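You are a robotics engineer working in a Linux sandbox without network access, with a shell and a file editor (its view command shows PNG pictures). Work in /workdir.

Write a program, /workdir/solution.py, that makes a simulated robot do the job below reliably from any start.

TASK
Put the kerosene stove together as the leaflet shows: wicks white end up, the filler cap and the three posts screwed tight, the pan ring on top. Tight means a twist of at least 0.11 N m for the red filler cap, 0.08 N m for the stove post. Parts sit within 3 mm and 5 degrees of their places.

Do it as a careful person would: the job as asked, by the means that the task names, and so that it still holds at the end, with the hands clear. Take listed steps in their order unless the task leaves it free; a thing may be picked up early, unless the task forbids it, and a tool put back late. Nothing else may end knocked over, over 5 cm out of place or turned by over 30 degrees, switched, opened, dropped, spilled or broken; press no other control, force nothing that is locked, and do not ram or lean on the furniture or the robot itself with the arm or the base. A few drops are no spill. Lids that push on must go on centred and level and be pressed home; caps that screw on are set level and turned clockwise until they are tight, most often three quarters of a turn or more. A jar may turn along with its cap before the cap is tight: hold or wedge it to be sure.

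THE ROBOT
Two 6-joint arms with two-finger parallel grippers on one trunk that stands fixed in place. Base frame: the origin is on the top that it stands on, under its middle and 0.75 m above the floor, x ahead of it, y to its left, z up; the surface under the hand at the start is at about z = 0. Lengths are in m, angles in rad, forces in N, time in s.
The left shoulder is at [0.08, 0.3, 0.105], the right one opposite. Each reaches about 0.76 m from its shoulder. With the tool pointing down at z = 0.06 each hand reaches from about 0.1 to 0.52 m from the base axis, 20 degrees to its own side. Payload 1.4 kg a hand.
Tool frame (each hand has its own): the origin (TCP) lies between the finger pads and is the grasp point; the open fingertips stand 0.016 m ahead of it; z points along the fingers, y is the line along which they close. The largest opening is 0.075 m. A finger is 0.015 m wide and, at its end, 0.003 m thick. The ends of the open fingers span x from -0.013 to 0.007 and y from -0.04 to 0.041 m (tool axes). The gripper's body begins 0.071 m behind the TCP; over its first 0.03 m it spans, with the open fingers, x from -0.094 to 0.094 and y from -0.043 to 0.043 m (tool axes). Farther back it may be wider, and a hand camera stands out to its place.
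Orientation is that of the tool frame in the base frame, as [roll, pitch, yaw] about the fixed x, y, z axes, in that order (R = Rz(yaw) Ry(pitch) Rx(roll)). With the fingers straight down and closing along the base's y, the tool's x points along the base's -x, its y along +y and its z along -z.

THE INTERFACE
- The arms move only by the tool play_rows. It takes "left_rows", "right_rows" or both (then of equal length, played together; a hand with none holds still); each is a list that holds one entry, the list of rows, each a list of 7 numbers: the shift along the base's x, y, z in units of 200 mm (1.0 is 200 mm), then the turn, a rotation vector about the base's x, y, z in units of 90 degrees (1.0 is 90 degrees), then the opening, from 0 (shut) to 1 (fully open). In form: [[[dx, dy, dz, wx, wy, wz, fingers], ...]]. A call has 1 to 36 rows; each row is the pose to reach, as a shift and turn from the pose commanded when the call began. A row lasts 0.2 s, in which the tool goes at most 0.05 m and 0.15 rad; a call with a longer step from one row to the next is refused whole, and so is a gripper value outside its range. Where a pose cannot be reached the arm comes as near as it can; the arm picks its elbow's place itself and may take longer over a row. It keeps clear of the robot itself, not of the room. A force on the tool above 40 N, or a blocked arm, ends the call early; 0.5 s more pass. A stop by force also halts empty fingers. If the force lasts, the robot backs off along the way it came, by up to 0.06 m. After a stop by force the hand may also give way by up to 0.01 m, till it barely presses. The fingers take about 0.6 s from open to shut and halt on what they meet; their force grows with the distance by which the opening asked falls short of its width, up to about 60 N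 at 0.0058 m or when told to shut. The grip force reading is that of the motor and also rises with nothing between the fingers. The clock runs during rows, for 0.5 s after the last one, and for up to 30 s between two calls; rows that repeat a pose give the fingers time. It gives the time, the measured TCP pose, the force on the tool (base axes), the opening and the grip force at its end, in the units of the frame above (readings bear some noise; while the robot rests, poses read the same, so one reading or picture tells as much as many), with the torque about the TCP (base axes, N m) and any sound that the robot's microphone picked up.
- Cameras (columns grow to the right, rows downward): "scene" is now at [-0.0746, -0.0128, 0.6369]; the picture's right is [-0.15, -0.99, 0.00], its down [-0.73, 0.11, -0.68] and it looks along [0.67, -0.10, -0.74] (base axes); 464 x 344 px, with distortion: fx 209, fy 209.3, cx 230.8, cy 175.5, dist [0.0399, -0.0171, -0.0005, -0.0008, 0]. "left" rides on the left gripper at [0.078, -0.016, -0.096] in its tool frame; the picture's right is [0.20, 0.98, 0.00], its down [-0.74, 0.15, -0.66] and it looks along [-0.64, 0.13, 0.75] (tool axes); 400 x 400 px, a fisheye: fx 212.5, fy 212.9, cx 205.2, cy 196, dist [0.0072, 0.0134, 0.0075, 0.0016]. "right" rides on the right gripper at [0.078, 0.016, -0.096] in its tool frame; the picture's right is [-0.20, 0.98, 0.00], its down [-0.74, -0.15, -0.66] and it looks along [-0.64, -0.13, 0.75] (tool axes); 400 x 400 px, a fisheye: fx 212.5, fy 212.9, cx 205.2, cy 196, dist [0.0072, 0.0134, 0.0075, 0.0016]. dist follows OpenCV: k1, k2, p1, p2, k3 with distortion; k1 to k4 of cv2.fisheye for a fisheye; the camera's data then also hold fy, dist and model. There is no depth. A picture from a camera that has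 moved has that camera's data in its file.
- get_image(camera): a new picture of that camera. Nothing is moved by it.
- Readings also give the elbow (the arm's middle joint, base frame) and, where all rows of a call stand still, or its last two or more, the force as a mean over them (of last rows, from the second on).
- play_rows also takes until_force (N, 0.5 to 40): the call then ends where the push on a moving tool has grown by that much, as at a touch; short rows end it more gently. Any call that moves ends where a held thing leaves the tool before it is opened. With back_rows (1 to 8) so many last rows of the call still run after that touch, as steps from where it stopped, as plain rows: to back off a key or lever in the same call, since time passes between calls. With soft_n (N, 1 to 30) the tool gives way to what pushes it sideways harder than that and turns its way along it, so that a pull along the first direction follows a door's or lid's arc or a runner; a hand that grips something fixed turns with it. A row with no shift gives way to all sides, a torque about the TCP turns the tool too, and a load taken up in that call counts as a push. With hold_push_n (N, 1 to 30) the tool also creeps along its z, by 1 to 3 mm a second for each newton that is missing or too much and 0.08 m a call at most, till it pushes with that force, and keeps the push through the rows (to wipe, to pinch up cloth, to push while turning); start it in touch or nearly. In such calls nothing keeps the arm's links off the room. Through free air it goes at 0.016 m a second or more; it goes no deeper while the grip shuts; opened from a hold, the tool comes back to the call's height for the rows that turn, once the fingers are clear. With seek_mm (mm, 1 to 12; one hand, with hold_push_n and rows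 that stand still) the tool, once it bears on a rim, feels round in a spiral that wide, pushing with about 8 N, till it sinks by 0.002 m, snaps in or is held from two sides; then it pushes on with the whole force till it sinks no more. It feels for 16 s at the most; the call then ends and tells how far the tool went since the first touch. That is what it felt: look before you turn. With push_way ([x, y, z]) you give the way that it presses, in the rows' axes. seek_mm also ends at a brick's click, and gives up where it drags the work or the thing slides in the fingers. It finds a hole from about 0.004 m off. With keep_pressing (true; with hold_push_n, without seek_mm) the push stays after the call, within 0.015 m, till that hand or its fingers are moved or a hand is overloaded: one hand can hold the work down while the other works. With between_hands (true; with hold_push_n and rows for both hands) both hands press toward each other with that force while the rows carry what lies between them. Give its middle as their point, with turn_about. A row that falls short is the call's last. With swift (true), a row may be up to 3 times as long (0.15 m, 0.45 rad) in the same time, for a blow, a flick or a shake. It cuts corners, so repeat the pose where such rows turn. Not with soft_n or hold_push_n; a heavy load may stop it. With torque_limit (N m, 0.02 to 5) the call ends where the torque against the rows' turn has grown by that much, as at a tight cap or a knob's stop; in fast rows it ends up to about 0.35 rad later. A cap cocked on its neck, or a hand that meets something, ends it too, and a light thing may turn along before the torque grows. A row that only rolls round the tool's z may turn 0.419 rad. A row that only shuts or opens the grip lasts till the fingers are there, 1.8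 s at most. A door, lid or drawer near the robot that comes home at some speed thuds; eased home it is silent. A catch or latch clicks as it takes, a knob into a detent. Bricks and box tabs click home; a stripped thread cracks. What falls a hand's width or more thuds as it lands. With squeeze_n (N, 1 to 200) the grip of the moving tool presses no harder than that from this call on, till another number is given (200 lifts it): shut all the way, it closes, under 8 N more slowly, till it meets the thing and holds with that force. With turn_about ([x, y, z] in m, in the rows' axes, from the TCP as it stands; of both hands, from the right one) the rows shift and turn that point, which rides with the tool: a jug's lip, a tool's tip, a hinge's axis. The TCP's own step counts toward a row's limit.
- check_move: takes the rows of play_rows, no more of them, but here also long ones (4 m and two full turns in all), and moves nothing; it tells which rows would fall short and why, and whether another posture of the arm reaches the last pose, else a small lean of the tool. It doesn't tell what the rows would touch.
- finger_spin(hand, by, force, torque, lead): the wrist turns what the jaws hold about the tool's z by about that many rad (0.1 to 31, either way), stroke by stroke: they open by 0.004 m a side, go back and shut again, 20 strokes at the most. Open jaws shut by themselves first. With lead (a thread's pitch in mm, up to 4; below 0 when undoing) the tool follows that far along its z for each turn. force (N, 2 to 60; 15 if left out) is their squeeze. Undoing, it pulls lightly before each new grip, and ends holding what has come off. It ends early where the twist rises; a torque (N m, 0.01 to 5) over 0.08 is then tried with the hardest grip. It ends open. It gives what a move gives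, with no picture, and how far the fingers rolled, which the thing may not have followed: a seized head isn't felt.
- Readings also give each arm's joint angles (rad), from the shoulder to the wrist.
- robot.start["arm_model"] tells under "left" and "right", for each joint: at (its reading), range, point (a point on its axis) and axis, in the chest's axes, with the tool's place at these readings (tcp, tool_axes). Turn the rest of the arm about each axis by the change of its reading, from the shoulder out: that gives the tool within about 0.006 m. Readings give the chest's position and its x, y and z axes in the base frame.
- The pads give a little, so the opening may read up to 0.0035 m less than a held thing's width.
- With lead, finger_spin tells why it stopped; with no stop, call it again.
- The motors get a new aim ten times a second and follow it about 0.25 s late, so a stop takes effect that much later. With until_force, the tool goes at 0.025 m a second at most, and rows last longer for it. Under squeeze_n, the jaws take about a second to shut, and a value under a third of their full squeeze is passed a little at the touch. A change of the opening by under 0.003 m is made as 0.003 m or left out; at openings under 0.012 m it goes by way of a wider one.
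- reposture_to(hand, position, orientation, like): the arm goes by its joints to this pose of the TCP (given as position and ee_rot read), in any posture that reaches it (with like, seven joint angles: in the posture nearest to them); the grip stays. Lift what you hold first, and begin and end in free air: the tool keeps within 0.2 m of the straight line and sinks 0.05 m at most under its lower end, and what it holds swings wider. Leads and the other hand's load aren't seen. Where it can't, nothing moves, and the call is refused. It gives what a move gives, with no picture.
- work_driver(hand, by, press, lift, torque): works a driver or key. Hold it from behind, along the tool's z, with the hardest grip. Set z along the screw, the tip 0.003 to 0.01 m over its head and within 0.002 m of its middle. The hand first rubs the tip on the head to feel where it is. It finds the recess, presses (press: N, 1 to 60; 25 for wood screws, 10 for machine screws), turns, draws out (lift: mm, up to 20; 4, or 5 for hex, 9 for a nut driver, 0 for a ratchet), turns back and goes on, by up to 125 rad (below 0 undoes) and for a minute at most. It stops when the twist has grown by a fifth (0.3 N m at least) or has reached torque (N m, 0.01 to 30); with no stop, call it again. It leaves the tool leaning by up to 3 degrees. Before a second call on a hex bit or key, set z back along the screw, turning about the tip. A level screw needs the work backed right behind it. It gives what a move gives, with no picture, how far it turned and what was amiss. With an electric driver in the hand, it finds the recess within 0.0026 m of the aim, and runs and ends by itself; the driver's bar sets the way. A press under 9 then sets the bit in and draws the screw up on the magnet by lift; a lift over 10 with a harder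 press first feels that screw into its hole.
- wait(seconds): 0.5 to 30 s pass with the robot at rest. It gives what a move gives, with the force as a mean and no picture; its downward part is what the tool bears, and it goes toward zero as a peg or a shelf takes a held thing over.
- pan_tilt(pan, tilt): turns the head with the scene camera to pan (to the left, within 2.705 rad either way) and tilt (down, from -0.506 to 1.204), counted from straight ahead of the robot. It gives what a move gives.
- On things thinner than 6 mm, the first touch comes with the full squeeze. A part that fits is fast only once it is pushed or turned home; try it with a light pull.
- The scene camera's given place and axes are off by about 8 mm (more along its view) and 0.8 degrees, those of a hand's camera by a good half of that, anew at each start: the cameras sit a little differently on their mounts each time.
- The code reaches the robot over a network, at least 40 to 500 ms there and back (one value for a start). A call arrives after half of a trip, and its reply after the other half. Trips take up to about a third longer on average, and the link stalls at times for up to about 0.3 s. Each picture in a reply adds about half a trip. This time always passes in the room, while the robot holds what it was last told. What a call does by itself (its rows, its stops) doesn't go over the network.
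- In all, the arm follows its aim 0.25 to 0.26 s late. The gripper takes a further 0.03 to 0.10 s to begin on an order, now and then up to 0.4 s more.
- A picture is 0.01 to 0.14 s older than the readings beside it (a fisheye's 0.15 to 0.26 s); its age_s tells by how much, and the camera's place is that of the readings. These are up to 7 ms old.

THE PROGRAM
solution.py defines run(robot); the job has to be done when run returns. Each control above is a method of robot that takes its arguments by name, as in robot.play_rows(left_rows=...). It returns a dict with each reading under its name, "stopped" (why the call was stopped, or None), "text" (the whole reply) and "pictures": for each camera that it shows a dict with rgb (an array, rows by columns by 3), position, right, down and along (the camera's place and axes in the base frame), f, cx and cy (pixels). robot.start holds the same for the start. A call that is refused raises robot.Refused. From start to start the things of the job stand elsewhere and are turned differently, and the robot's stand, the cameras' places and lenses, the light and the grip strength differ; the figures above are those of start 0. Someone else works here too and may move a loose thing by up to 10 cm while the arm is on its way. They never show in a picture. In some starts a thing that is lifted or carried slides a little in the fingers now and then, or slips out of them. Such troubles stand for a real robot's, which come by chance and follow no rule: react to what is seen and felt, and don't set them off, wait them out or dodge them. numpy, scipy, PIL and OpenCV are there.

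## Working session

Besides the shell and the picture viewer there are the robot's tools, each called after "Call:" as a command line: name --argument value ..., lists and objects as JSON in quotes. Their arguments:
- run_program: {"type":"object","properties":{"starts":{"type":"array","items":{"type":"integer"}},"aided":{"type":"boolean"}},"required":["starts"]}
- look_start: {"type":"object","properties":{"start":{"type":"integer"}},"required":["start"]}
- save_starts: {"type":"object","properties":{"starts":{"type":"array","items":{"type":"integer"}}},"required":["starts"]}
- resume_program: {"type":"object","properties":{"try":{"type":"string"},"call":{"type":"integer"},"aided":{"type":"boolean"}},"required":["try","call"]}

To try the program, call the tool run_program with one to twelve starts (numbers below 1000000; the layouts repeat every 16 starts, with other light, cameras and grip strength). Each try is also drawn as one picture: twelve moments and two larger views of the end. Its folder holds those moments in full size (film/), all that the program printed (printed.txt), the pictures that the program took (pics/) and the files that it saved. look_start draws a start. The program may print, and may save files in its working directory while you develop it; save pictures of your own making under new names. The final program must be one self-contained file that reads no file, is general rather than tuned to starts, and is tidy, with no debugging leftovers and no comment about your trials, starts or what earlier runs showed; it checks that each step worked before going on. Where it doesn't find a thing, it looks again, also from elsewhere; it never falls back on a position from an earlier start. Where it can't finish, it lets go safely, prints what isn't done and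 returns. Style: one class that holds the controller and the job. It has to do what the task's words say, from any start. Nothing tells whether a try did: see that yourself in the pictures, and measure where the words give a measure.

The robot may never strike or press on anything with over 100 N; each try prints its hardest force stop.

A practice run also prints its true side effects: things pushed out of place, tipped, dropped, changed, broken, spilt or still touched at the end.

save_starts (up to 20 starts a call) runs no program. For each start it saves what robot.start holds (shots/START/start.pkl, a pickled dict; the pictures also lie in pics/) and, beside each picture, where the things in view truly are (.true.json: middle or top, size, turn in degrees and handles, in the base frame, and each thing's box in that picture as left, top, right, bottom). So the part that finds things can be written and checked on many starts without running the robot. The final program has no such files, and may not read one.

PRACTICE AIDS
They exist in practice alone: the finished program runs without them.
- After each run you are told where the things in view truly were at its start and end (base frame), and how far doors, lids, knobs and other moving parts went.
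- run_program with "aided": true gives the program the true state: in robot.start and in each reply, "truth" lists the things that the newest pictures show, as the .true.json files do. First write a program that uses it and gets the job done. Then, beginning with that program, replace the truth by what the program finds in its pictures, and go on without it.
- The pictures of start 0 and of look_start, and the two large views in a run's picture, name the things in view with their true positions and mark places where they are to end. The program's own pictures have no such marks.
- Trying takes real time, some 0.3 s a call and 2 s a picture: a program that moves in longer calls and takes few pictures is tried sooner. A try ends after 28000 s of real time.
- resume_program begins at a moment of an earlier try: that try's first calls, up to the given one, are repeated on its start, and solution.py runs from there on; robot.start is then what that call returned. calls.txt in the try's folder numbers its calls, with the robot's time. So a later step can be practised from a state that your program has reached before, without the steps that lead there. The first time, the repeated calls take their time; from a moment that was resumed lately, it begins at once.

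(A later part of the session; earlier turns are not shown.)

View /workdir/tmp/a.png

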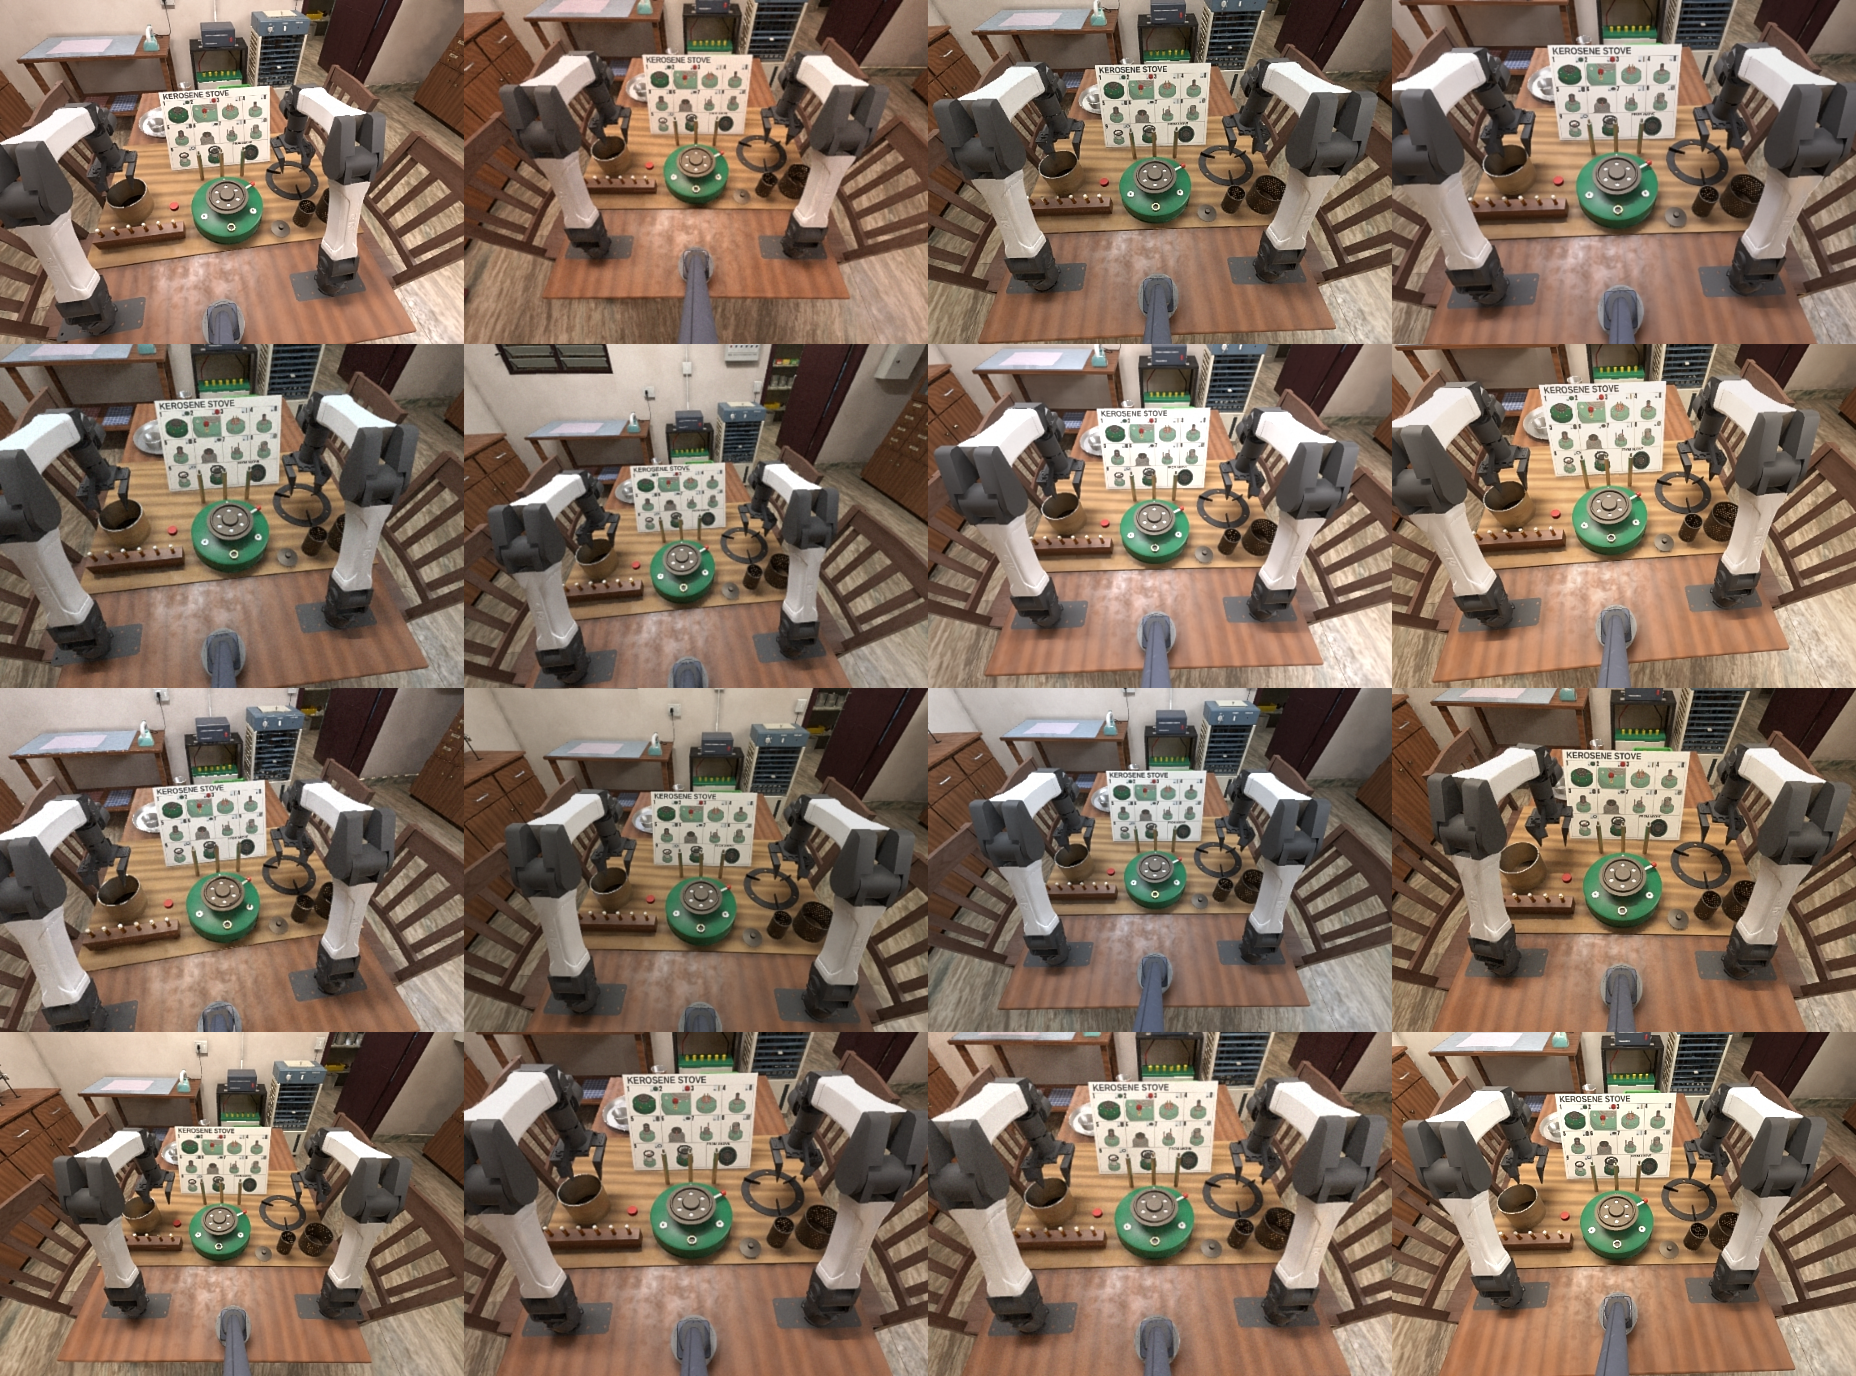

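```bash
cd /workdir; mkdir -p dev; cat > dev/base.py <<'E'
import numpy as np, cv2, pickle, time
from scipy.spatial.transform import Rotation as Rot
np.set_printoptions(precision=4, suppress=True, linewidth=160)
DOWN = np.diag([-1.0, 1.0, -1.0])
def rz(a): return Rot.from_rotvec([0,0,a]).as_matrix()
def ry(a): return Rot.from_rotvec([0,a,0]).as_matrix()
def rx(a): return Rot.from_rotvec([a,0,0]).as_matrix()
D=np.pi/180
class Ex:
    def __init__(s, robot):
        s.r=robot; s.last=robot.start; s.open={h:min(1,robot.start[h+'_finger_gap']/0.075) for h in('left','right')}; s.log=[]; s.n=0
    def pose(s,h):
        return np.array(s.last[h+'_position']), Rot.from_euler('xyz',s.last[h+'_ee_rot']).as_matrix()
    def keep(s,o,tag=''):
        if 'left_position' in o: s.last=o
        s.log.append((tag,{k:v for k,v in o.items()}))
        return o
    def rel(s,h,dp,dw=(0,0,0),g=None,v=0.03,w=0.12,hold=0,**kw):
        dp=np.array(dp,float);dw=np.array(dw,float)
        if g is not None: s.open[h]=g
        n=int(max(1,np.ceil(np.linalg.norm(dp)/v),np.ceil(np.linalg.norm(dw)/w)))
        rows=[[*(dp*(i/n)/0.2),*(dw*(i/n)/(np.pi/2)),s.open[h]] for i in range(1,n+1)]
        rows+=[rows[-1]]*hold
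        rows=[[float(x) for x in r] for r in rows]
        return s.keep(s.r.play_rows(**{h+'_rows':[rows]},**kw),('rel',h,dp,dw))
    def go(s,h,p,R=None,it=1,**kw):
        for i in range(it):
            p0,R0=s.pose(h)
            o=s.rel(h,np.array(p)-p0,Rot.from_matrix((R if R is not None else R0)@R0.T).as_rotvec(),**kw)
        p0,R0=s.pose(h)
        print('go',h,np.array(p),'err mm',(p0-p)*1000,'deg',Rot.from_matrix(R0@(R if R is not None else R0).T).as_rotvec()/D,o['stopped'],o[h+'_ft_force'],o['time_s'])
        return o
    def pic(s,c,tag=''):
        o=s.r.get_image(camera=c); o=dict(o); o['state']={k:v for k,v in s.last.items() if k not in('pictures','truth')}
        s.log.append((('pic',c,tag),o)); return o
    def save(s):
        pickle.dump(s.log,open('log.pkl','wb'))
E
cat > dev/e1.py <<'E'
def run(robot):
    e=Ex(robot)
    print(robot.start.keys())
    import os; print(os.getcwd(), os.listdir('.'))
    o=e.rel('left',[0,0,0.13]); print(o.keys()); print(o['text']); print(o['pictures'].keys())
    o=e.rel('right',[0,0,0.13])
    o=e.pic('left'); print(o.keys()); print(o['text'])
    e.go('left',[0.36,0.12,0.30],DOWN)
    e.pic('left')
    e.go('left',[0.33,0.0,0.22],DOWN)
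    e.pic('left')
    e.go('left',[0.33,0.0,0.17],DOWN)
    e.pic('left')
    e.go('left',[0.36,0.1,0.33],DOWN)
    for y in (0.1,0.0,-0.07):
        e.go('left',[0.53,y,0.36],ry(-60*D)@DOWN)
        e.pic('left')
        e.go('left',[0.55,y,0.28],ry(-50*D)@DOWN)
        e.pic('left')
        e.go('left',[0.53,y,0.36],ry(-60*D)@DOWN)
    e.pic('scene')
    e.save()
E
cat dev/base.py dev/e1.py > solution.py
```

```text
(no output)
```

Call:
run_program --starts '[1]' --aided true

```text
start 1: the program ran to its end; ended at 27 s after 26 calls; force stops 0; side effects: none; picture: runs/002_start1/film.png
truly, at the start (base frame, m): stove tank middle [0.32, 0.0, 0.064], turned -90.0 degrees; wick tube middle [0.26, 0.17, 0.066], turned -90.0 degrees; wick tube middle [0.26, 0.212, 0.066], turned -90.0 degrees; wick tube middle [0.26, 0.38, 0.066], turned -90.0 degrees; wick tube middle [0.26, 0.254, 0.066], turned -90.0 degrees; wick tube middle [0.26, 0.296, 0.066], turned -90.0 degrees; wide pierced sleeve middle [0.27, -0.355, 0.052], turned 0.0 degrees; wick tube middle [0.26, 0.338, 0.066], turned -90.0 degrees; narrow pierced sleeve middle [0.255, -0.245, 0.052], turned 0.0 degrees; black pan ring middle [0.44, -0.275, 0.02], turned -90.0 degrees; heat shield middle [0.385, 0.32, 0.056], turned 0.0 degrees; flame spreader middle [0.23, -0.165, 0.022], turned 0.0 degrees; red filler cap middle [0.365, 0.185, 0.017], turned 0.0 degrees; stove post middle [0.487, 0.08, 0.085], turned -90.0 degrees; stove post middle [0.487, 0.0, 0.085], turned -90.0 degrees; stove post middle [0.487, -0.08, 0.085], turned -90.0 degrees
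truly, at the end (base frame, m): stove tank middle [0.32, 0.0, 0.064], turned -90.0 degrees; wick tube middle [0.26, 0.17, 0.066], turned -90.0 degrees; wick tube middle [0.26, 0.212, 0.066], turned -90.0 degrees; wick tube middle [0.26, 0.38, 0.066], turned -90.0 degrees; wick tube middle [0.26, 0.254, 0.066], turned -90.0 degrees; wide pierced sleeve middle [0.27, -0.355, 0.052], turned 0.0 degrees; narrow pierced sleeve middle [0.255, -0.245, 0.052], turned 0.0 degrees; black pan ring middle [0.44, -0.275, 0.02], turned -90.0 degrees; heat shield middle [0.385, 0.32, 0.056], turned 0.0 degrees; flame spreader middle [0.23, -0.165, 0.022], turned 0.0 degrees; red filler cap middle [0.365, 0.185, 0.017], turned 0.0 degrees; stove post middle [0.487, 0.08, 0.085], turned -90.0 degrees; stove post middle [0.487, 0.0, 0.085], turned -90.0 degrees; stove post middle [0.487, -0.08, 0.085], turned -90.0 degrees; kerosene stove leaflet middle [0.646, -0.006, 0.142], turned -90.0 degrees; kerosene stove board middle [0.465, 0.0, 0.029], turned -90.0 degrees
s', 'head pan, tilt', 'truth', 'pictures'])
time_s: 1.1
left_position: [0.3974, 0.2932, 0.1511]
left_ee_rot: [-3.13, 0.002, -3.138]
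left_ft_force: [-3.6, -0.2, -2.0]
left_moment: [0.0, -0.01, 0.01]
left_finger_gap: 0.0749
left_grasp_force: 0.0
left_joint angles: [0.012, 0.443, 0.0, 1.176, 1.52, 1.559, 0.016]
left_elbow: [0.193, 0.298, 0.344]
left hand out of reach, approached as far as the arm can: row 2 (row 2: joint 4 at its end (1 is at the shoulder); short by 0.025 m and 0.0 rad)
right_position: [0.3984, -0.2936, 0.1213]
right_ee_rot: [3.131, -0.019, 3.137]
right_ft_force: [0.7, -0.1, -0.4]
right_moment: [0.02, 0.01, 0.0]
right_finger_gap: 0.0749
right_grasp_force: 0.0
right_joint angles: [0.01, 0.452, 0.0, 1.286, 1.422, 1.559, 0.016]
right_elbow: [0.1951, -0.299, 0.342]
left joints allow a turn about the tool's z of: [2.094, -2.094]
chest position: [-0.0, -0.0, 0.1051]
chest axes: [[1.0, 0.0, 0.0], [0.0, 1.0, 0.0], [0.0, 0.0, 1.0]]
head pan, tilt: [0.003, 0.965]
dict_keys([])
dict_keys(['stopped', 'text', 'taken', 'truth', 'pictures', 'state'])
taken
go left [0.36 0.12 0.3 ] err mm [  36.4  172.2 -148.4] deg [-0.7216  0.114   0.092 ] None [-3.1, -0.1, -2.0] 4.2
go left [0.33 0.   0.22] err mm [ 63.9 264.3 -68.5] deg [-0.7781  0.1752 -0.4911] None [6.0, -0.7, 3.0] 6.2
go left [0.33 0.   0.17] err mm [ 36.6 167.4 -14.8] deg [-0.8919  0.2912 -0.6047] None [1.9, -0.1, -0.3] 8.6
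go left [0.36 0.1  0.33] err mm [   6.8   67.1 -174.8] deg [-0.7216  0.1713  0.0923] None [2.3, -0.7, 1.0] 10.4
go left [0.53 0.1  0.36] err mm [-48.2  19.4 -40. ] deg [-1.6486 13.6747  0.221 ] None [-1.3, 0.9, 0.0] 12.9
go left [0.55 0.1  0.28] err mm [-6.5 -4.3  1.6] deg [ 0.2069  0.0938 -0.6481] None [-0.9, -0.5, 0.0] 15.0
go left [0.53 0.1  0.36] err mm [ 16.3  -4.8 -76.3] deg [ 0.1254  9.4072 -0.8163] None [-1.2, 0.2, 0.4] 16.8
go left [0.53 0.   0.36] err mm [ 16.1  94.9 -76. ] deg [ 0.3605  9.1758 -0.6001] None [-1.7, 0.4, -0.2] 17.9
go left [0.55 0.   0.28] err mm [-4.2 94.6  4. ] deg [ 0.4883 -0.883  -0.4075] None [-1.0, 0.1, 0.7] 19.6
go left [0.53 0.   0.36] err mm [ 15.5  94.  -75.6] deg [ 0.8333  8.8828 -0.2233] None [-1.2, 1.5, 0.7] 21.4
go left [ 0.53 -0.07  0.36] err mm [ 14.1 160.3 -75.2] deg [ 1.022   8.7054 -0.3859] None [-1.1, 1.5, 0.1] 22.5
go left [ 0.55 -0.07  0.28] err mm [ -6.6 158.5   5.2] deg [ 1.1197 -1.5278 -0.5227] None [-1.2, 0.8, 0.8] 24.3
go left [ 0.53 -0.07  0.36] err mm [ 12.3 154.3 -75.8] deg [ 1.5008  8.4003 -0.6825] None [-1.8, 1.3, 0.5] 26.0
```

```bash
cd /workdir; ls runs/002_start1 runs/002_start1/pics | head -60; head -5 runs/002_start1/printed.txt | cut -c1-400; head -8 runs/002_start1/calls.txt | cut -c1-300; cat > dev/mont.py <<'E'
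import sys
from PIL import Image, ImageDraw
def mont(files,out,cols=3,scale=1.0,crop=None,labels=None):
    ims=[(Image.open(f).convert('RGB') if isinstance(f,str) else Image.fromarray(f)) for f in files]
    if crop: ims=[i.crop(crop) for i in ims]
    ims=[i.resize((int(i.width*scale),int(i.height*scale)),Image.LANCZOS) for i in ims]
    w=max(i.width for i in ims);h=max(i.height for i in ims)
    W=Image.new('RGB',(w*min(cols,len(ims)),h*((len(ims)+cols-1)//cols)))
    d=ImageDraw.Draw(W)
    for k,i in enumerate(ims):
        W.paste(i,((k%cols)*w,(k//cols)*h))
        l=labels[k] if labels else (files[k].split('/')[-1] if isinstance(files[k],str) else str(k))
        d.text(((k%cols)*w+3,(k//cols)*h+3),str(l),fill=(255,255,0))
    W.save(out)
if __name__=='__main__':
    mont(sys.argv[3:],'/workdir/tmp/a.png',int(sys.argv[1]),float(sys.argv[2]))
E
python3 dev/mont.py 3 1.3 $(ls runs/002_start1/pics/*left.png | sed -n '3,8p')
```

```text
runs/002_start1:
calls.txt
film
film.png
log.pkl
pics
printed.txt
solution.py

runs/002_start1/pics:
000_left.json
000_left.png
000_right.json
000_right.png
000_scene.json
000_scene.png
003_left.json
003_left.png
005_left.json
005_left.png
008_left.json
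008_left.png
010_left.json
010_left.png
014_left.json
014_left.png
016_left.json
016_left.png
020_left.json
020_left.png
022_left.json
022_left.png
025_left.json
025_left.png
028_left.json
028_left.png
030_scene.json
030_scene.png
dict_keys(['stopped', 'text', 'time_s', 'left_position', 'left_ee_rot', 'left_ft_force', 'left_moment', 'left_finger_gap', 'left_grasp_force', 'left_joint angles', 'left_elbow', 'right_position', 'right_ee_rot', 'right_ft_force', 'right_moment', 'right_finger_gap', 'right_grasp_force', 'right_joint angles', 'right_elbow', 'chest position', 'chest axes', 'head pan, tilt', 'truth', 'pictures', 'arm_
/workdir/runs/002_start1 ['.link', 'solution.py', 'printed.txt', 'pics']
dict_keys(['stopped', 'text', 'time_s', 'left_position', 'left_ee_rot', 'left_ft_force', 'left_moment', 'left_finger_gap', 'left_grasp_force', 'left_joint angles', 'left_elbow', 'left hand out of reach, approached as far as the arm can', 'right_position', 'right_ee_rot', 'right_ft_force', 'right_moment', 'right_finger_gap', 'right_grasp_force', 'right_joint angles', 'right_elbow', "left joints all
time_s: 1.1
left_position: [0.3974, 0.2932, 0.1511]
1 1.1 s play_rows
2 2.4 s play_rows
3 2.9 s get_image
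4 4.2 s play_rows
5 4.6 s get_image
6 6.2 s play_rows
7 6.6 s get_image
8 8.6 s play_rows
```

View /workdir/tmp/a.png

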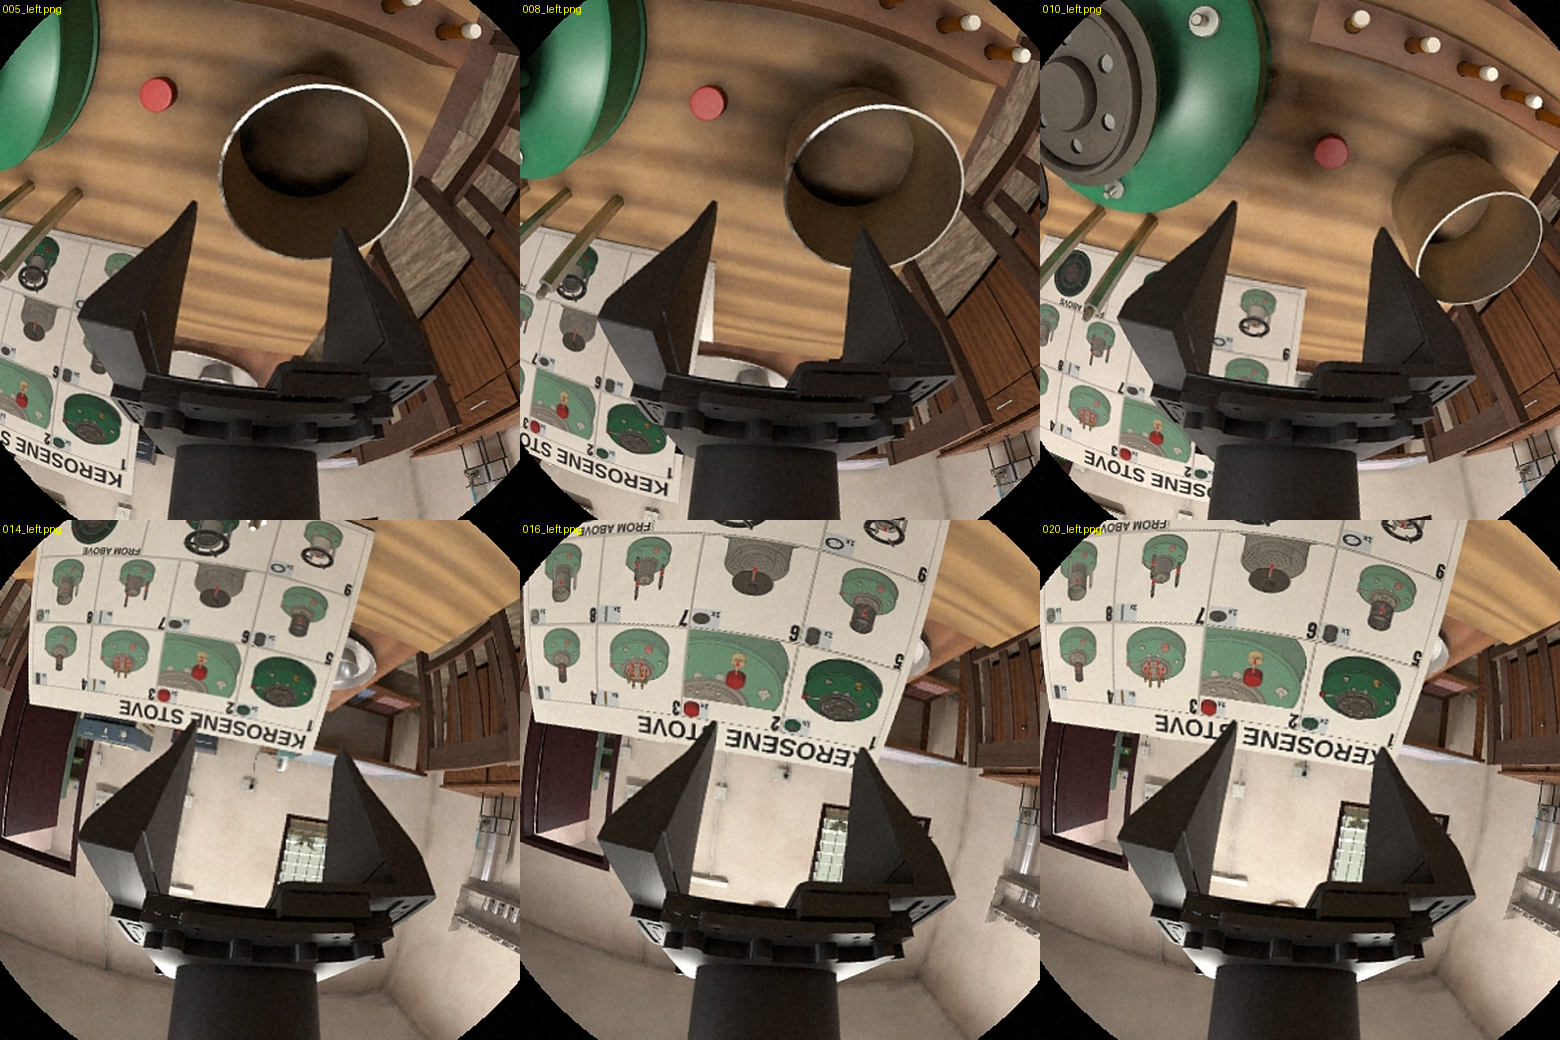

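```bash
cd /workdir; cat > dev/kin.py <<'E'
class Kin:
    """Forward and inverse kinematics of one arm from the robot's own arm model."""
    def __init__(self, start, hand):
        m = start['arm_model'][hand]
        use = [i for i in range(7) if np.linalg.norm(m['axis'][i]) > 0.5]
        self.use = use
        chest = np.array(start['chest position'])
        self.at = np.array(m['at'])[use]
        self.lo, self.hi = np.array(m['range'])[use].T
        self.point = np.array(m['point'])[use] + chest
        self.axis = np.array(m['axis'])[use]
        self.axis /= np.linalg.norm(self.axis, axis=1)[:, None]
        self.tcp = np.array(m['tcp']) + chest
        u, _, vt = np.linalg.svd(np.array(m['tool_axes']).T)
        self.rot = u @ vt
    def chain(self, q):
        R, t = np.eye(3), np.zeros(3)
        pts, axs = [], []
        for a, p, d in zip(self.axis, self.point, q - self.at):
            pts.append(R @ p + t); axs.append(R @ a)
            Q = cv2.Rodrigues(a * d)[0]
            t = t + R @ (p - Q @ p)
            R = R @ Q
        return R @ self.tcp + t, R @ self.rot, np.array(pts), np.array(axs)
    def fk(self, q):
        return self.chain(q)[:2]
    def jac(self, q):
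        p, R, pts, axs = self.chain(q)
        return np.vstack([np.cross(axs, p - pts).T, axs.T])
    def ik(self, p, R, q0=None):
        q = (self.at if q0 is None else q0).copy()
        for _ in range(60):
            p1, R1, pts, axs = self.chain(q)
            e = np.r_[p - p1, cv2.Rodrigues(R @ R1.T)[0].ravel()]
            if np.linalg.norm(e) < 1e-6:
                break
            J = np.vstack([np.cross(axs, p1 - pts).T, axs.T])
            dq = J.T @ np.linalg.solve(J @ J.T + 1e-5 * np.eye(6), e)
            q = q + dq * min(1, 0.4 / np.abs(dq).max())
        margin = np.minimum(q - self.lo, self.hi - q).min() if np.linalg.norm(e) < 1e-4 else -9
        return q, margin
E
cat > dev/lib.py <<'E'
import sys,glob,json,os
exec(open('/workdir/dev/base.py').read()); exec(open('/workdir/dev/kin.py').read())
sys.path.insert(0,'/workdir/dev')
from mont import mont
def start(i): return pickle.load(open(f'/workdir/shots/{i}/start.pkl','rb'))
def lastrun(k=-1): return sorted(glob.glob('/workdir/runs/*'),key=lambda p:int(os.path.basename(p).split('_')[0]))[k]
E
python3 - <<'E'
exec(open('dev/lib.py').read())
s=start(1); K=Kin(s,'left')
log=pickle.load(open('runs/002_start1/log.pkl','rb'))
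for tag,o in log[::4]:
    if 'left_position' in o:
        q=np.array(o['left_joint angles'])[K.use]; p,R=K.fk(q)
        print((p-o['left_position'])*1000, Rot.from_matrix(R@Rot.from_euler('xyz',o['left_ee_rot']).as_matrix().T).as_rotvec()/D)
# max height vs radial distance and pitch (tool leaning outward)
for pitch in (0,10,20,30,40,50,60,75,90):
    row=[]
    for r in (0.15,0.2,0.25,0.3,0.35,0.4,0.45,0.5,0.55,0.6):
        zs=[z for z in np.arange(0.0,0.5,0.01) if K.ik(np.array([0.06+r,0.3,z]),ry(-pitch*D)@DOWN)[1]>0.02]
        row.append('%.2f-%.2f'%(min(zs),max(zs)) if zs else '   none  ')
    print(pitch,' '.join(row))
print('yaw dependence, tool down, r=.3,.35,.4')
for yaw in range(-120,121,30):
    row=[]
    for r in (0.25,0.3,0.35,0.4,0.45):
        zs=[z for z in np.arange(0.0,0.3,0.005) if K.ik(np.array([0.06+r,0.3,z]),rz(yaw*D)@DOWN)[1]>0.0]
        row.append('%.3f'%(max(zs)) if zs else 'none')
    print(yaw,row)
E
```

```text
[-0.0211  0.0662  0.3233] [-0.0142 -0.026   0.0218]
[-0.2165 -0.2598  0.0667] [-0.042   0.0943 -0.0766]
[-0.0279 -0.3453  0.0356] [-0.0162 -0.0028  0.0133]
[-0.0318 -0.4339  0.3593] [-0.0255 -0.0157  0.0217]
0 0.00-0.16 0.00-0.17 0.00-0.17 0.00-0.16 0.00-0.14 0.00-0.10 0.00-0.04    none      none      none  
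10 0.00-0.19 0.00-0.20 0.00-0.21 0.00-0.20 0.00-0.19 0.00-0.16 0.00-0.12 0.00-0.04    none      none  
20 0.00-0.22 0.00-0.24 0.00-0.25 0.00-0.25 0.00-0.24 0.00-0.22 0.00-0.19 0.00-0.13 0.00-0.02    none  
30 0.00-0.26 0.00-0.28 0.00-0.29 0.00-0.30 0.00-0.29 0.00-0.28 0.00-0.25 0.00-0.20 0.00-0.13 0.00-0.01
40 0.00-0.30 0.00-0.33 0.00-0.34 0.00-0.35 0.00-0.34 0.00-0.33 0.00-0.30 0.00-0.26 0.00-0.20 0.00-0.12
50 0.02-0.35 0.01-0.38 0.00-0.39 0.00-0.40 0.00-0.39 0.00-0.38 0.00-0.35 0.00-0.31 0.00-0.27 0.00-0.21
60 0.11-0.40 0.04-0.43 0.03-0.44 0.00-0.44 0.00-0.44 0.00-0.42 0.00-0.40 0.00-0.37 0.00-0.33 0.00-0.28
75 0.20-0.49 0.14-0.49 0.09-0.49 0.07-0.49 0.00-0.49 0.00-0.49 0.00-0.47 0.00-0.44 0.00-0.41 0.00-0.37
90 0.28-0.49 0.23-0.49 0.16-0.49 0.15-0.49 0.09-0.49 0.08-0.49 0.06-0.49 0.03-0.49 0.00-0.48 0.00-0.45
yaw dependence, tool down, r=.3,.35,.4
-120 ['0.175', '0.175', '0.170', '0.150', '0.120']
-90 ['0.175', '0.175', '0.165', '0.140', '0.100']
-60 ['0.180', '0.170', '0.155', '0.125', '0.080']
-30 ['0.175', '0.170', '0.150', '0.115', '0.055']
0 ['0.175', '0.165', '0.145', '0.110', '0.050']
30 ['0.175', '0.170', '0.150', '0.115', '0.055']
60 ['0.180', '0.170', '0.155', '0.125', '0.080']
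90 ['0.175', '0.175', '0.165', '0.140', '0.100']
120 ['0.175', '0.175', '0.170', '0.150', '0.120']
```

```bash
cd /workdir; cat > dev/ex2.py <<'E'
BASE={'left':np.array([0.06,0.3]),'right':np.array([0.06,-0.3])}
def tool(az,pitch): return rz(az)@ry(-pitch)@DOWN
def azim(h,p): return np.arctan2(p[1]-BASE[h][1],p[0]-BASE[h][0])
class Ex2(Ex):
    def __init__(s,robot,st=None):
        super().__init__(robot)
        st=st or robot.start
        if 'arm_model' not in st: st=pickle.load(open('/workdir/shots/1/start.pkl','rb'))
        s.K={h:Kin(st,h) for h in BASE}
        s.cmd={h:s.pose(h) for h in BASE}
    def q(s,h): return np.array(s.last[h+'_joint angles'])[s.K[h].use]
    def play(s,h,poses,g=None,**kw):
        if g is not None: s.open[h]=g
        o=None
        for i in range(0,len(poses),36):
            p0,R0=s.cmd[h]
            rows=[[float(x) for x in [*((p-p0)/0.2),*(Rot.from_matrix(R@R0.T).as_rotvec()/(np.pi/2)),s.open[h]]] for p,R in poses[i:i+36]]
            o=s.r.play_rows(**{h+'_rows':[rows]},**kw)
            s.cmd[h]=poses[i:i+36][-1]
            s.keep(o,('play',h,s.cmd[h]))
            odd=[k for k in o if 'reach' in k]
            if o['stopped'] or odd:
                print('STOP',o['stopped'],[(k,o[k]) for k in odd]); s.cmd[h]=s.pose(h); break
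        return o
    def jgo(s,h,p,R,v=0.03,hold=0,**kw):
        K=s.K[h]; p=np.array(p,float)
        q0,_=K.ik(*s.cmd[h],s.q(h)); q1,m=K.ik(p,R,q0)
        if m<0.0: print('UNREACHABLE',h,p,m,q1); return
        P=[K.fk(q0+(q1-q0)*t) for t in np.linspace(0,1,21)]
        L=max(np.linalg.norm(a[0]-b[0]) for a,b in zip(P,P[1:]))*20
        A=max(Rot.from_matrix(a[1]@b[1].T).magnitude() for a,b in zip(P,P[1:]))*20
        n=int(max(1,np.ceil(L/v),np.ceil(A/0.12)))
        return s.play(h,[K.fk(q0+(q1-q0)*i/n) for i in range(1,n+1)]+[(p,R)]*hold,**kw)
    def lgo(s,h,p,R=None,v=0.03,w=0.12,hold=0,**kw):
        p0,R0=s.cmd[h]; p=np.array(p,float); R=R0 if R is None else R
        dw=Rot.from_matrix(R@R0.T).as_rotvec()
        n=int(max(1,np.ceil(np.linalg.norm(p-p0)/v),np.ceil(np.linalg.norm(dw)/w)))
        return s.play(h,[(p0+(p-p0)*i/n,Rot.from_rotvec(dw*i/n).as_matrix()@R0) for i in range(1,n+1)]+[(p,R)]*hold,**kw)
    def at(s,h,p,pitch,daz=0,**kw):
        return s.jgo(h,p,tool(azim(h,p)+daz*D,pitch*D),**kw)
    def err(s,h):
        p,R=s.pose(h); return (p-s.cmd[h][0])*1000, Rot.from_matrix(R@s.cmd[h][1].T).as_rotvec()/D
E
cat >> dev/lib.py <<'E'
exec(open('/workdir/dev/ex2.py').read())
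E
cat > dev/e2.py <<'E'
def run(robot):
    e=Ex2(robot)
    L,R='left','right'
    def shot(h,p,pitch,daz=0,tag=''):
        if e.at(h,p,pitch,daz,hold=1) is not None:
            e.pic(h,tag); print(h,p,pitch,daz,*e.err(h),e.last[h+'_ft_force'])
    e.lgo(L,[0.398,0.294,0.17],tool(0,10*D)); e.lgo(R,[0.398,-0.294,0.17],tool(0,10*D))
    shot(L,[0.4,0.2,0.22],25)
    shot(L,[0.36,0.05,0.20],20)
    shot(L,[0.34,-0.02,0.16],15)
    shot(L,[0.34,-0.02,0.14],10)
    shot(L,[0.33,-0.01,0.14],5,-40)
    shot(L,[0.33,-0.01,0.14],5,50)
    shot(L,[0.27,-0.01,0.15],5,0)
    shot(L,[0.24,-0.01,0.10],0,0)
    shot(L,[0.24,0.03,0.16],10,0)
    shot(L,[0.24,0.12,0.16],10,0)
    shot(L,[0.27,0.17,0.125],0,0)
    shot(L,[0.29,0.24,0.125],20,0)
    shot(L,[0.36,0.18,0.14],10,0)
    shot(L,[0.37,0.18,0.05],0,20)
    shot(L,[0.37,0.18,0.15],10,20)
    shot(L,[0.45,0.12,0.22],35,0)
    shot(L,[0.48,0.06,0.20],35,0)
    shot(L,[0.56,0.10,0.22],45,25)
    shot(L,[0.57,0.03,0.22],45,25)
    shot(L,[0.45,0.12,0.25],35,0)
    shot(L,[0.36,0.3,0.2],20,0)
    shot(R,[0.45,-0.27,0.14],10,0)
    shot(R,[0.46,-0.27,0.07],0,0)
    shot(R,[0.40,-0.27,0.17],10,0)
    shot(R,[0.28,-0.25,0.15],0,0)
    shot(R,[0.29,-0.35,0.15],0,0)
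    shot(R,[0.28,-0.25,0.15],0,0)
    shot(R,[0.25,-0.15,0.13],0,0)
    shot(R,[0.25,-0.15,0.17],10,0)
    shot(R,[0.34,0.02,0.16],15)
    shot(R,[0.34,0.02,0.14],10)
    shot(R,[0.45,-0.12,0.25],35,0)
    shot(R,[0.56,-0.10,0.22],45,-25)
    shot(R,[0.57,-0.03,0.22],45,-25)
    shot(R,[0.45,-0.12,0.25],35,0)
    e.at(R,[0.34,-0.06,0.25],40,30); e.at(L,[0.34,0.06,0.25],40,-30)
    e.pic(L); e.pic(R); e.pic('scene')
    e.save()
E
cat dev/base.py dev/kin.py dev/ex2.py dev/e2.py > solution.py
```

```text
(no output)
```

Call:
run_program --starts '[1]' --aided true

```text
start 1: the program ran to its end; ended at 90 s after 69 calls; force stops 0; side effects: none; picture: runs/003_start1/film.png
truly, at the start (base frame, m): stove tank middle [0.32, 0.0, 0.064], turned -90.0 degrees; wick tube middle [0.26, 0.17, 0.066], turned -90.0 degrees; wick tube middle [0.26, 0.212, 0.066], turned -90.0 degrees; wick tube middle [0.26, 0.38, 0.066], turned -90.0 degrees; wick tube middle [0.26, 0.254, 0.066], turned -90.0 degrees; wick tube middle [0.26, 0.296, 0.066], turned -90.0 degrees; wide pierced sleeve middle [0.27, -0.355, 0.052], turned 0.0 degrees; wick tube middle [0.26, 0.338, 0.066], turned -90.0 degrees; narrow pierced sleeve middle [0.255, -0.245, 0.052], turned 0.0 degrees; black pan ring middle [0.44, -0.275, 0.02], turned -90.0 degrees; heat shield middle [0.385, 0.32, 0.056], turned 0.0 degrees; flame spreader middle [0.23, -0.165, 0.022], turned 0.0 degrees; red filler cap middle [0.365, 0.185, 0.017], turned 0.0 degrees; stove post middle [0.487, 0.08, 0.085], turned -90.0 degrees; stove post middle [0.487, 0.0, 0.085], turned -90.0 degrees; stove post middle [0.487, -0.08, 0.085], turned -90.0 degrees
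truly, at the end (base frame, m): stove tank middle [0.32, 0.0, 0.064], turned -90.0 degrees; wick tube middle [0.26, 0.17, 0.066], turned -90.0 degrees; wick tube middle [0.26, 0.212, 0.066], turned -90.0 degrees; wick tube middle [0.26, 0.38, 0.066], turned -90.0 degrees; wick tube middle [0.26, 0.254, 0.066], turned -90.0 degrees; wick tube middle [0.26, 0.296, 0.066], turned -90.0 degrees; wide pierced sleeve middle [0.27, -0.355, 0.052], turned 0.0 degrees; wick tube middle [0.26, 0.338, 0.066], turned -90.0 degrees; narrow pierced sleeve middle [0.255, -0.245, 0.052], turned 0.0 degrees; black pan ring middle [0.44, -0.275, 0.02], turned -90.0 degrees; heat shield middle [0.385, 0.32, 0.056], turned 0.0 degrees; flame spreader middle [0.23, -0.165, 0.022], turned 0.0 degrees; red filler cap middle [0.365, 0.185, 0.017], turned 0.0 degrees; stove post middle [0.487, 0.08, 0.085], turned -90.0 degrees; stove post middle [0.487, 0.0, 0.085], turned -90.0 degrees; stove post middle [0.487, -0.08, 0.085], turned -90.0 degrees
t [0.24, -0.01, 0.1] 0 0 [24.7  2.3 31.6] [-2.4262 -8.3429  0.509 ] [4.2, -2.2, 15.9]
left [0.24, 0.03, 0.16] 10 0 [ 4.  -5.4  0.9] [-0.1992 -1.3147 -0.837 ] [1.4, -3.4, 1.7]
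left [0.24, 0.12, 0.16] 10 0 [ 0.3  2.6 -0.6] [ 0.8886 -0.1203 -0.3476] [0.9, -2.4, 3.2]
left [0.27, 0.17, 0.125] 0 0 [ 6.2 -2.   5. ] [-0.5489 -2.022  -0.5213] [0.5, -0.3, 1.6]
left [0.29, 0.24, 0.125] 20 0 [0.  0.7 0.9] [ 0.6838  0.7714 -0.2026] [2.1, -1.8, 1.8]
left [0.36, 0.18, 0.14] 10 0 [-0.6  4.1 -2.5] [ 0.0611 -0.5465  0.2137] [-4.3, 1.4, -2.4]
left [0.37, 0.18, 0.05] 0 20 [ 0.6 -2.6  6. ] [-0.0623 -0.9153 -1.2221] [0.5, -0.1, 1.6]
left [0.37, 0.18, 0.15] 10 20 [ -0.5   1.9 -10.2] [-0.1749  1.181  -0.4533] [0.0, 0.8, -1.8]
left [0.45, 0.12, 0.22] 35 0 [-5.3  6.  -5.4] [0.6319 1.3408 1.269 ] [-2.1, 0.8, -2.1]
left [0.48, 0.06, 0.2] 35 0 [-3.2  6.4 -0.6] [0.1266 0.3799 1.0109] [-5.3, 2.4, -3.2]
left [0.56, 0.1, 0.22] 45 25 [-2.9 -2.7  6.6] [-0.3934 -0.7406 -1.6484] [-7.1, 4.5, -4.4]
UNREACHABLE left [0.57 0.03 0.22] -9 [0.5594 0.7417 0.6325 1.0475 1.9224 0.3751]
left [0.45, 0.12, 0.25] 35 0 [ 6.2 -4.4 -1.6] [-0.0624 -0.5462  1.025 ] [4.5, -2.3, 3.0]
left [0.36, 0.3, 0.2] 20 0 [ 5.6  0.1 -0.3] [ 0.4631 -0.5108  0.4336] [2.9, -0.9, 2.9]
right [0.45, -0.27, 0.14] 10 0 [-7.3 -2.3  1.9] [ 0.5488  0.7566 -0.9972] [-5.7, -1.0, -3.3]
right [0.46, -0.27, 0.07] 0 0 [-1.8 -1.6  4.4] [ 0.538  -0.6524 -0.7572] [-7.6, -0.7, -2.4]
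right [0.4, -0.27, 0.17] 10 0 [ 6.6 -1.1 -3.7] [ 0.508  -0.2736 -0.8537] [4.7, -0.3, 2.8]
right [0.28, -0.25, 0.15] 0 0 [4.3 2.  0.1] [ 0.6784 -0.2627 -1.0225] [3.3, -0.9, 2.2]
right [0.29, -0.35, 0.15] 0 0 [-3.8  2.1 -1.6] [ 0.2012 -0.0437  0.0268] [-3.5, 1.3, -2.4]
right [0.28, -0.25, 0.15] 0 0 [ 3.6  1.8 -1. ] [ 0.5684  0.2417 -0.9107] [5.1, 0.3, 2.1]
right [0.25, -0.15, 0.13] 0 0 [-0.5  1.5  5.5] [ 1.1476 -0.4862 -0.779 ] [-0.6, 0.4, 1.3]
right [0.25, -0.15, 0.17] 10 0 [-3.3 -1.5 -6.3] [-0.7084  1.5198 -0.839 ] [-0.7, -1.2, -2.1]
right [0.34, 0.02, 0.16] 15 0 [ 0.  -1.2  1.4] [ 0.8257  0.0498 -0.6635] [-4.9, -5.8, -3.9]
right [0.34, 0.02, 0.14] 10 0 [-0.3 -0.6  1.5] [ 0.9306 -0.0268 -0.5998] [-3.6, -5.7, -3.5]
right [0.45, -0.12, 0.25] 35 0 [-1.2  2.6 -4.9] [-0.5287  1.3251  0.062 ] [3.6, 2.9, 4.2]
right [0.56, -0.1, 0.22] 45 -25 [-5.4 -6.   1.3] [-0.1274  1.2908  0.8034] [-6.3, -3.9, -4.6]
UNREACHABLE right [ 0.57 -0.03  0.22] -9 [0.5594 0.7423 0.6311 1.0484 1.9224 0.3753]
right [0.45, -0.12, 0.25] 35 0 [ 6.2  4.7 -2.1] [ 0.1004 -0.4032 -0.9587] [2.6, 1.5, 2.4]
```

```bash
cd /workdir; head -9 runs/003_start1/printed.txt; ls runs/003_start1/pics/*.png | xargs -n1 basename | tr '\n' ' '; python3 dev/mont.py 3 1.6 $(ls runs/003_start1/pics/*left.png | sed -n '3,8p')
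```

```text
left [0.4, 0.2, 0.22] 25 0 [ 0.4 -1.9 -5.1] [-0.1787  1.3824  0.5208] [3.5, -0.4, 2.4]
left [0.36, 0.05, 0.2] 20 0 [-0.5 -0.9  0.8] [-1.0293 -0.1877  0.559 ] [-3.0, 2.6, -3.9]
left [0.34, -0.02, 0.16] 15 0 [-2.2  1.7  1.4] [-0.9668 -0.2214  0.4633] [-5.2, 5.6, -3.9]
left [0.34, -0.02, 0.14] 10 0 [-1.6  0.9 -0.5] [-0.6097 -0.0423  0.4126] [-5.1, 5.6, -3.2]
UNREACHABLE left [ 0.33 -0.01  0.14] -0.02468374771554993 [ 0.8977  0.6889  0.8229  1.5606  1.5177 -0.6528]
UNREACHABLE left [ 0.33 -0.01  0.14] -0.022295312731352324 [0.802  0.671  0.8529 1.5582 1.6346 0.8185]
left [0.27, -0.01, 0.15] 5 0 [ 3.5 -2.  -7.7] [ 0.4289 -0.0949  0.0726] [4.1, -5.6, 3.8]
left [0.24, -0.01, 0.1] 0 0 [24.7  2.3 31.6] [-2.4262 -8.3429  0.509 ] [4.2, -2.2, 15.9]
left [0.24, 0.03, 0.16] 10 0 [ 4.  -5.4  0.9] [-0.1992 -1.3147 -0.837 ] [1.4, -3.4, 1.7]
000_left.png 000_right.png 000_scene.png 004_left.png 007_left.png 009_left.png 011_left.png 014_left.png 016_left.png 018_left.png 021_left.png 023_left.png 025_left.png 028_left.png 030_left.png 033_left.png 036_left.png 038_left.png 041_left.png 043_left.png 046_left.png 048_right.png 050_right.png 053_right.png 056_right.png 058_right.png 061_right.png 063_right.png 065_right.png 068_right.png 070_right.png 073_right.png 076_right.png 078_right.png 082_left.png 083_right.png 084_scene.png 
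```

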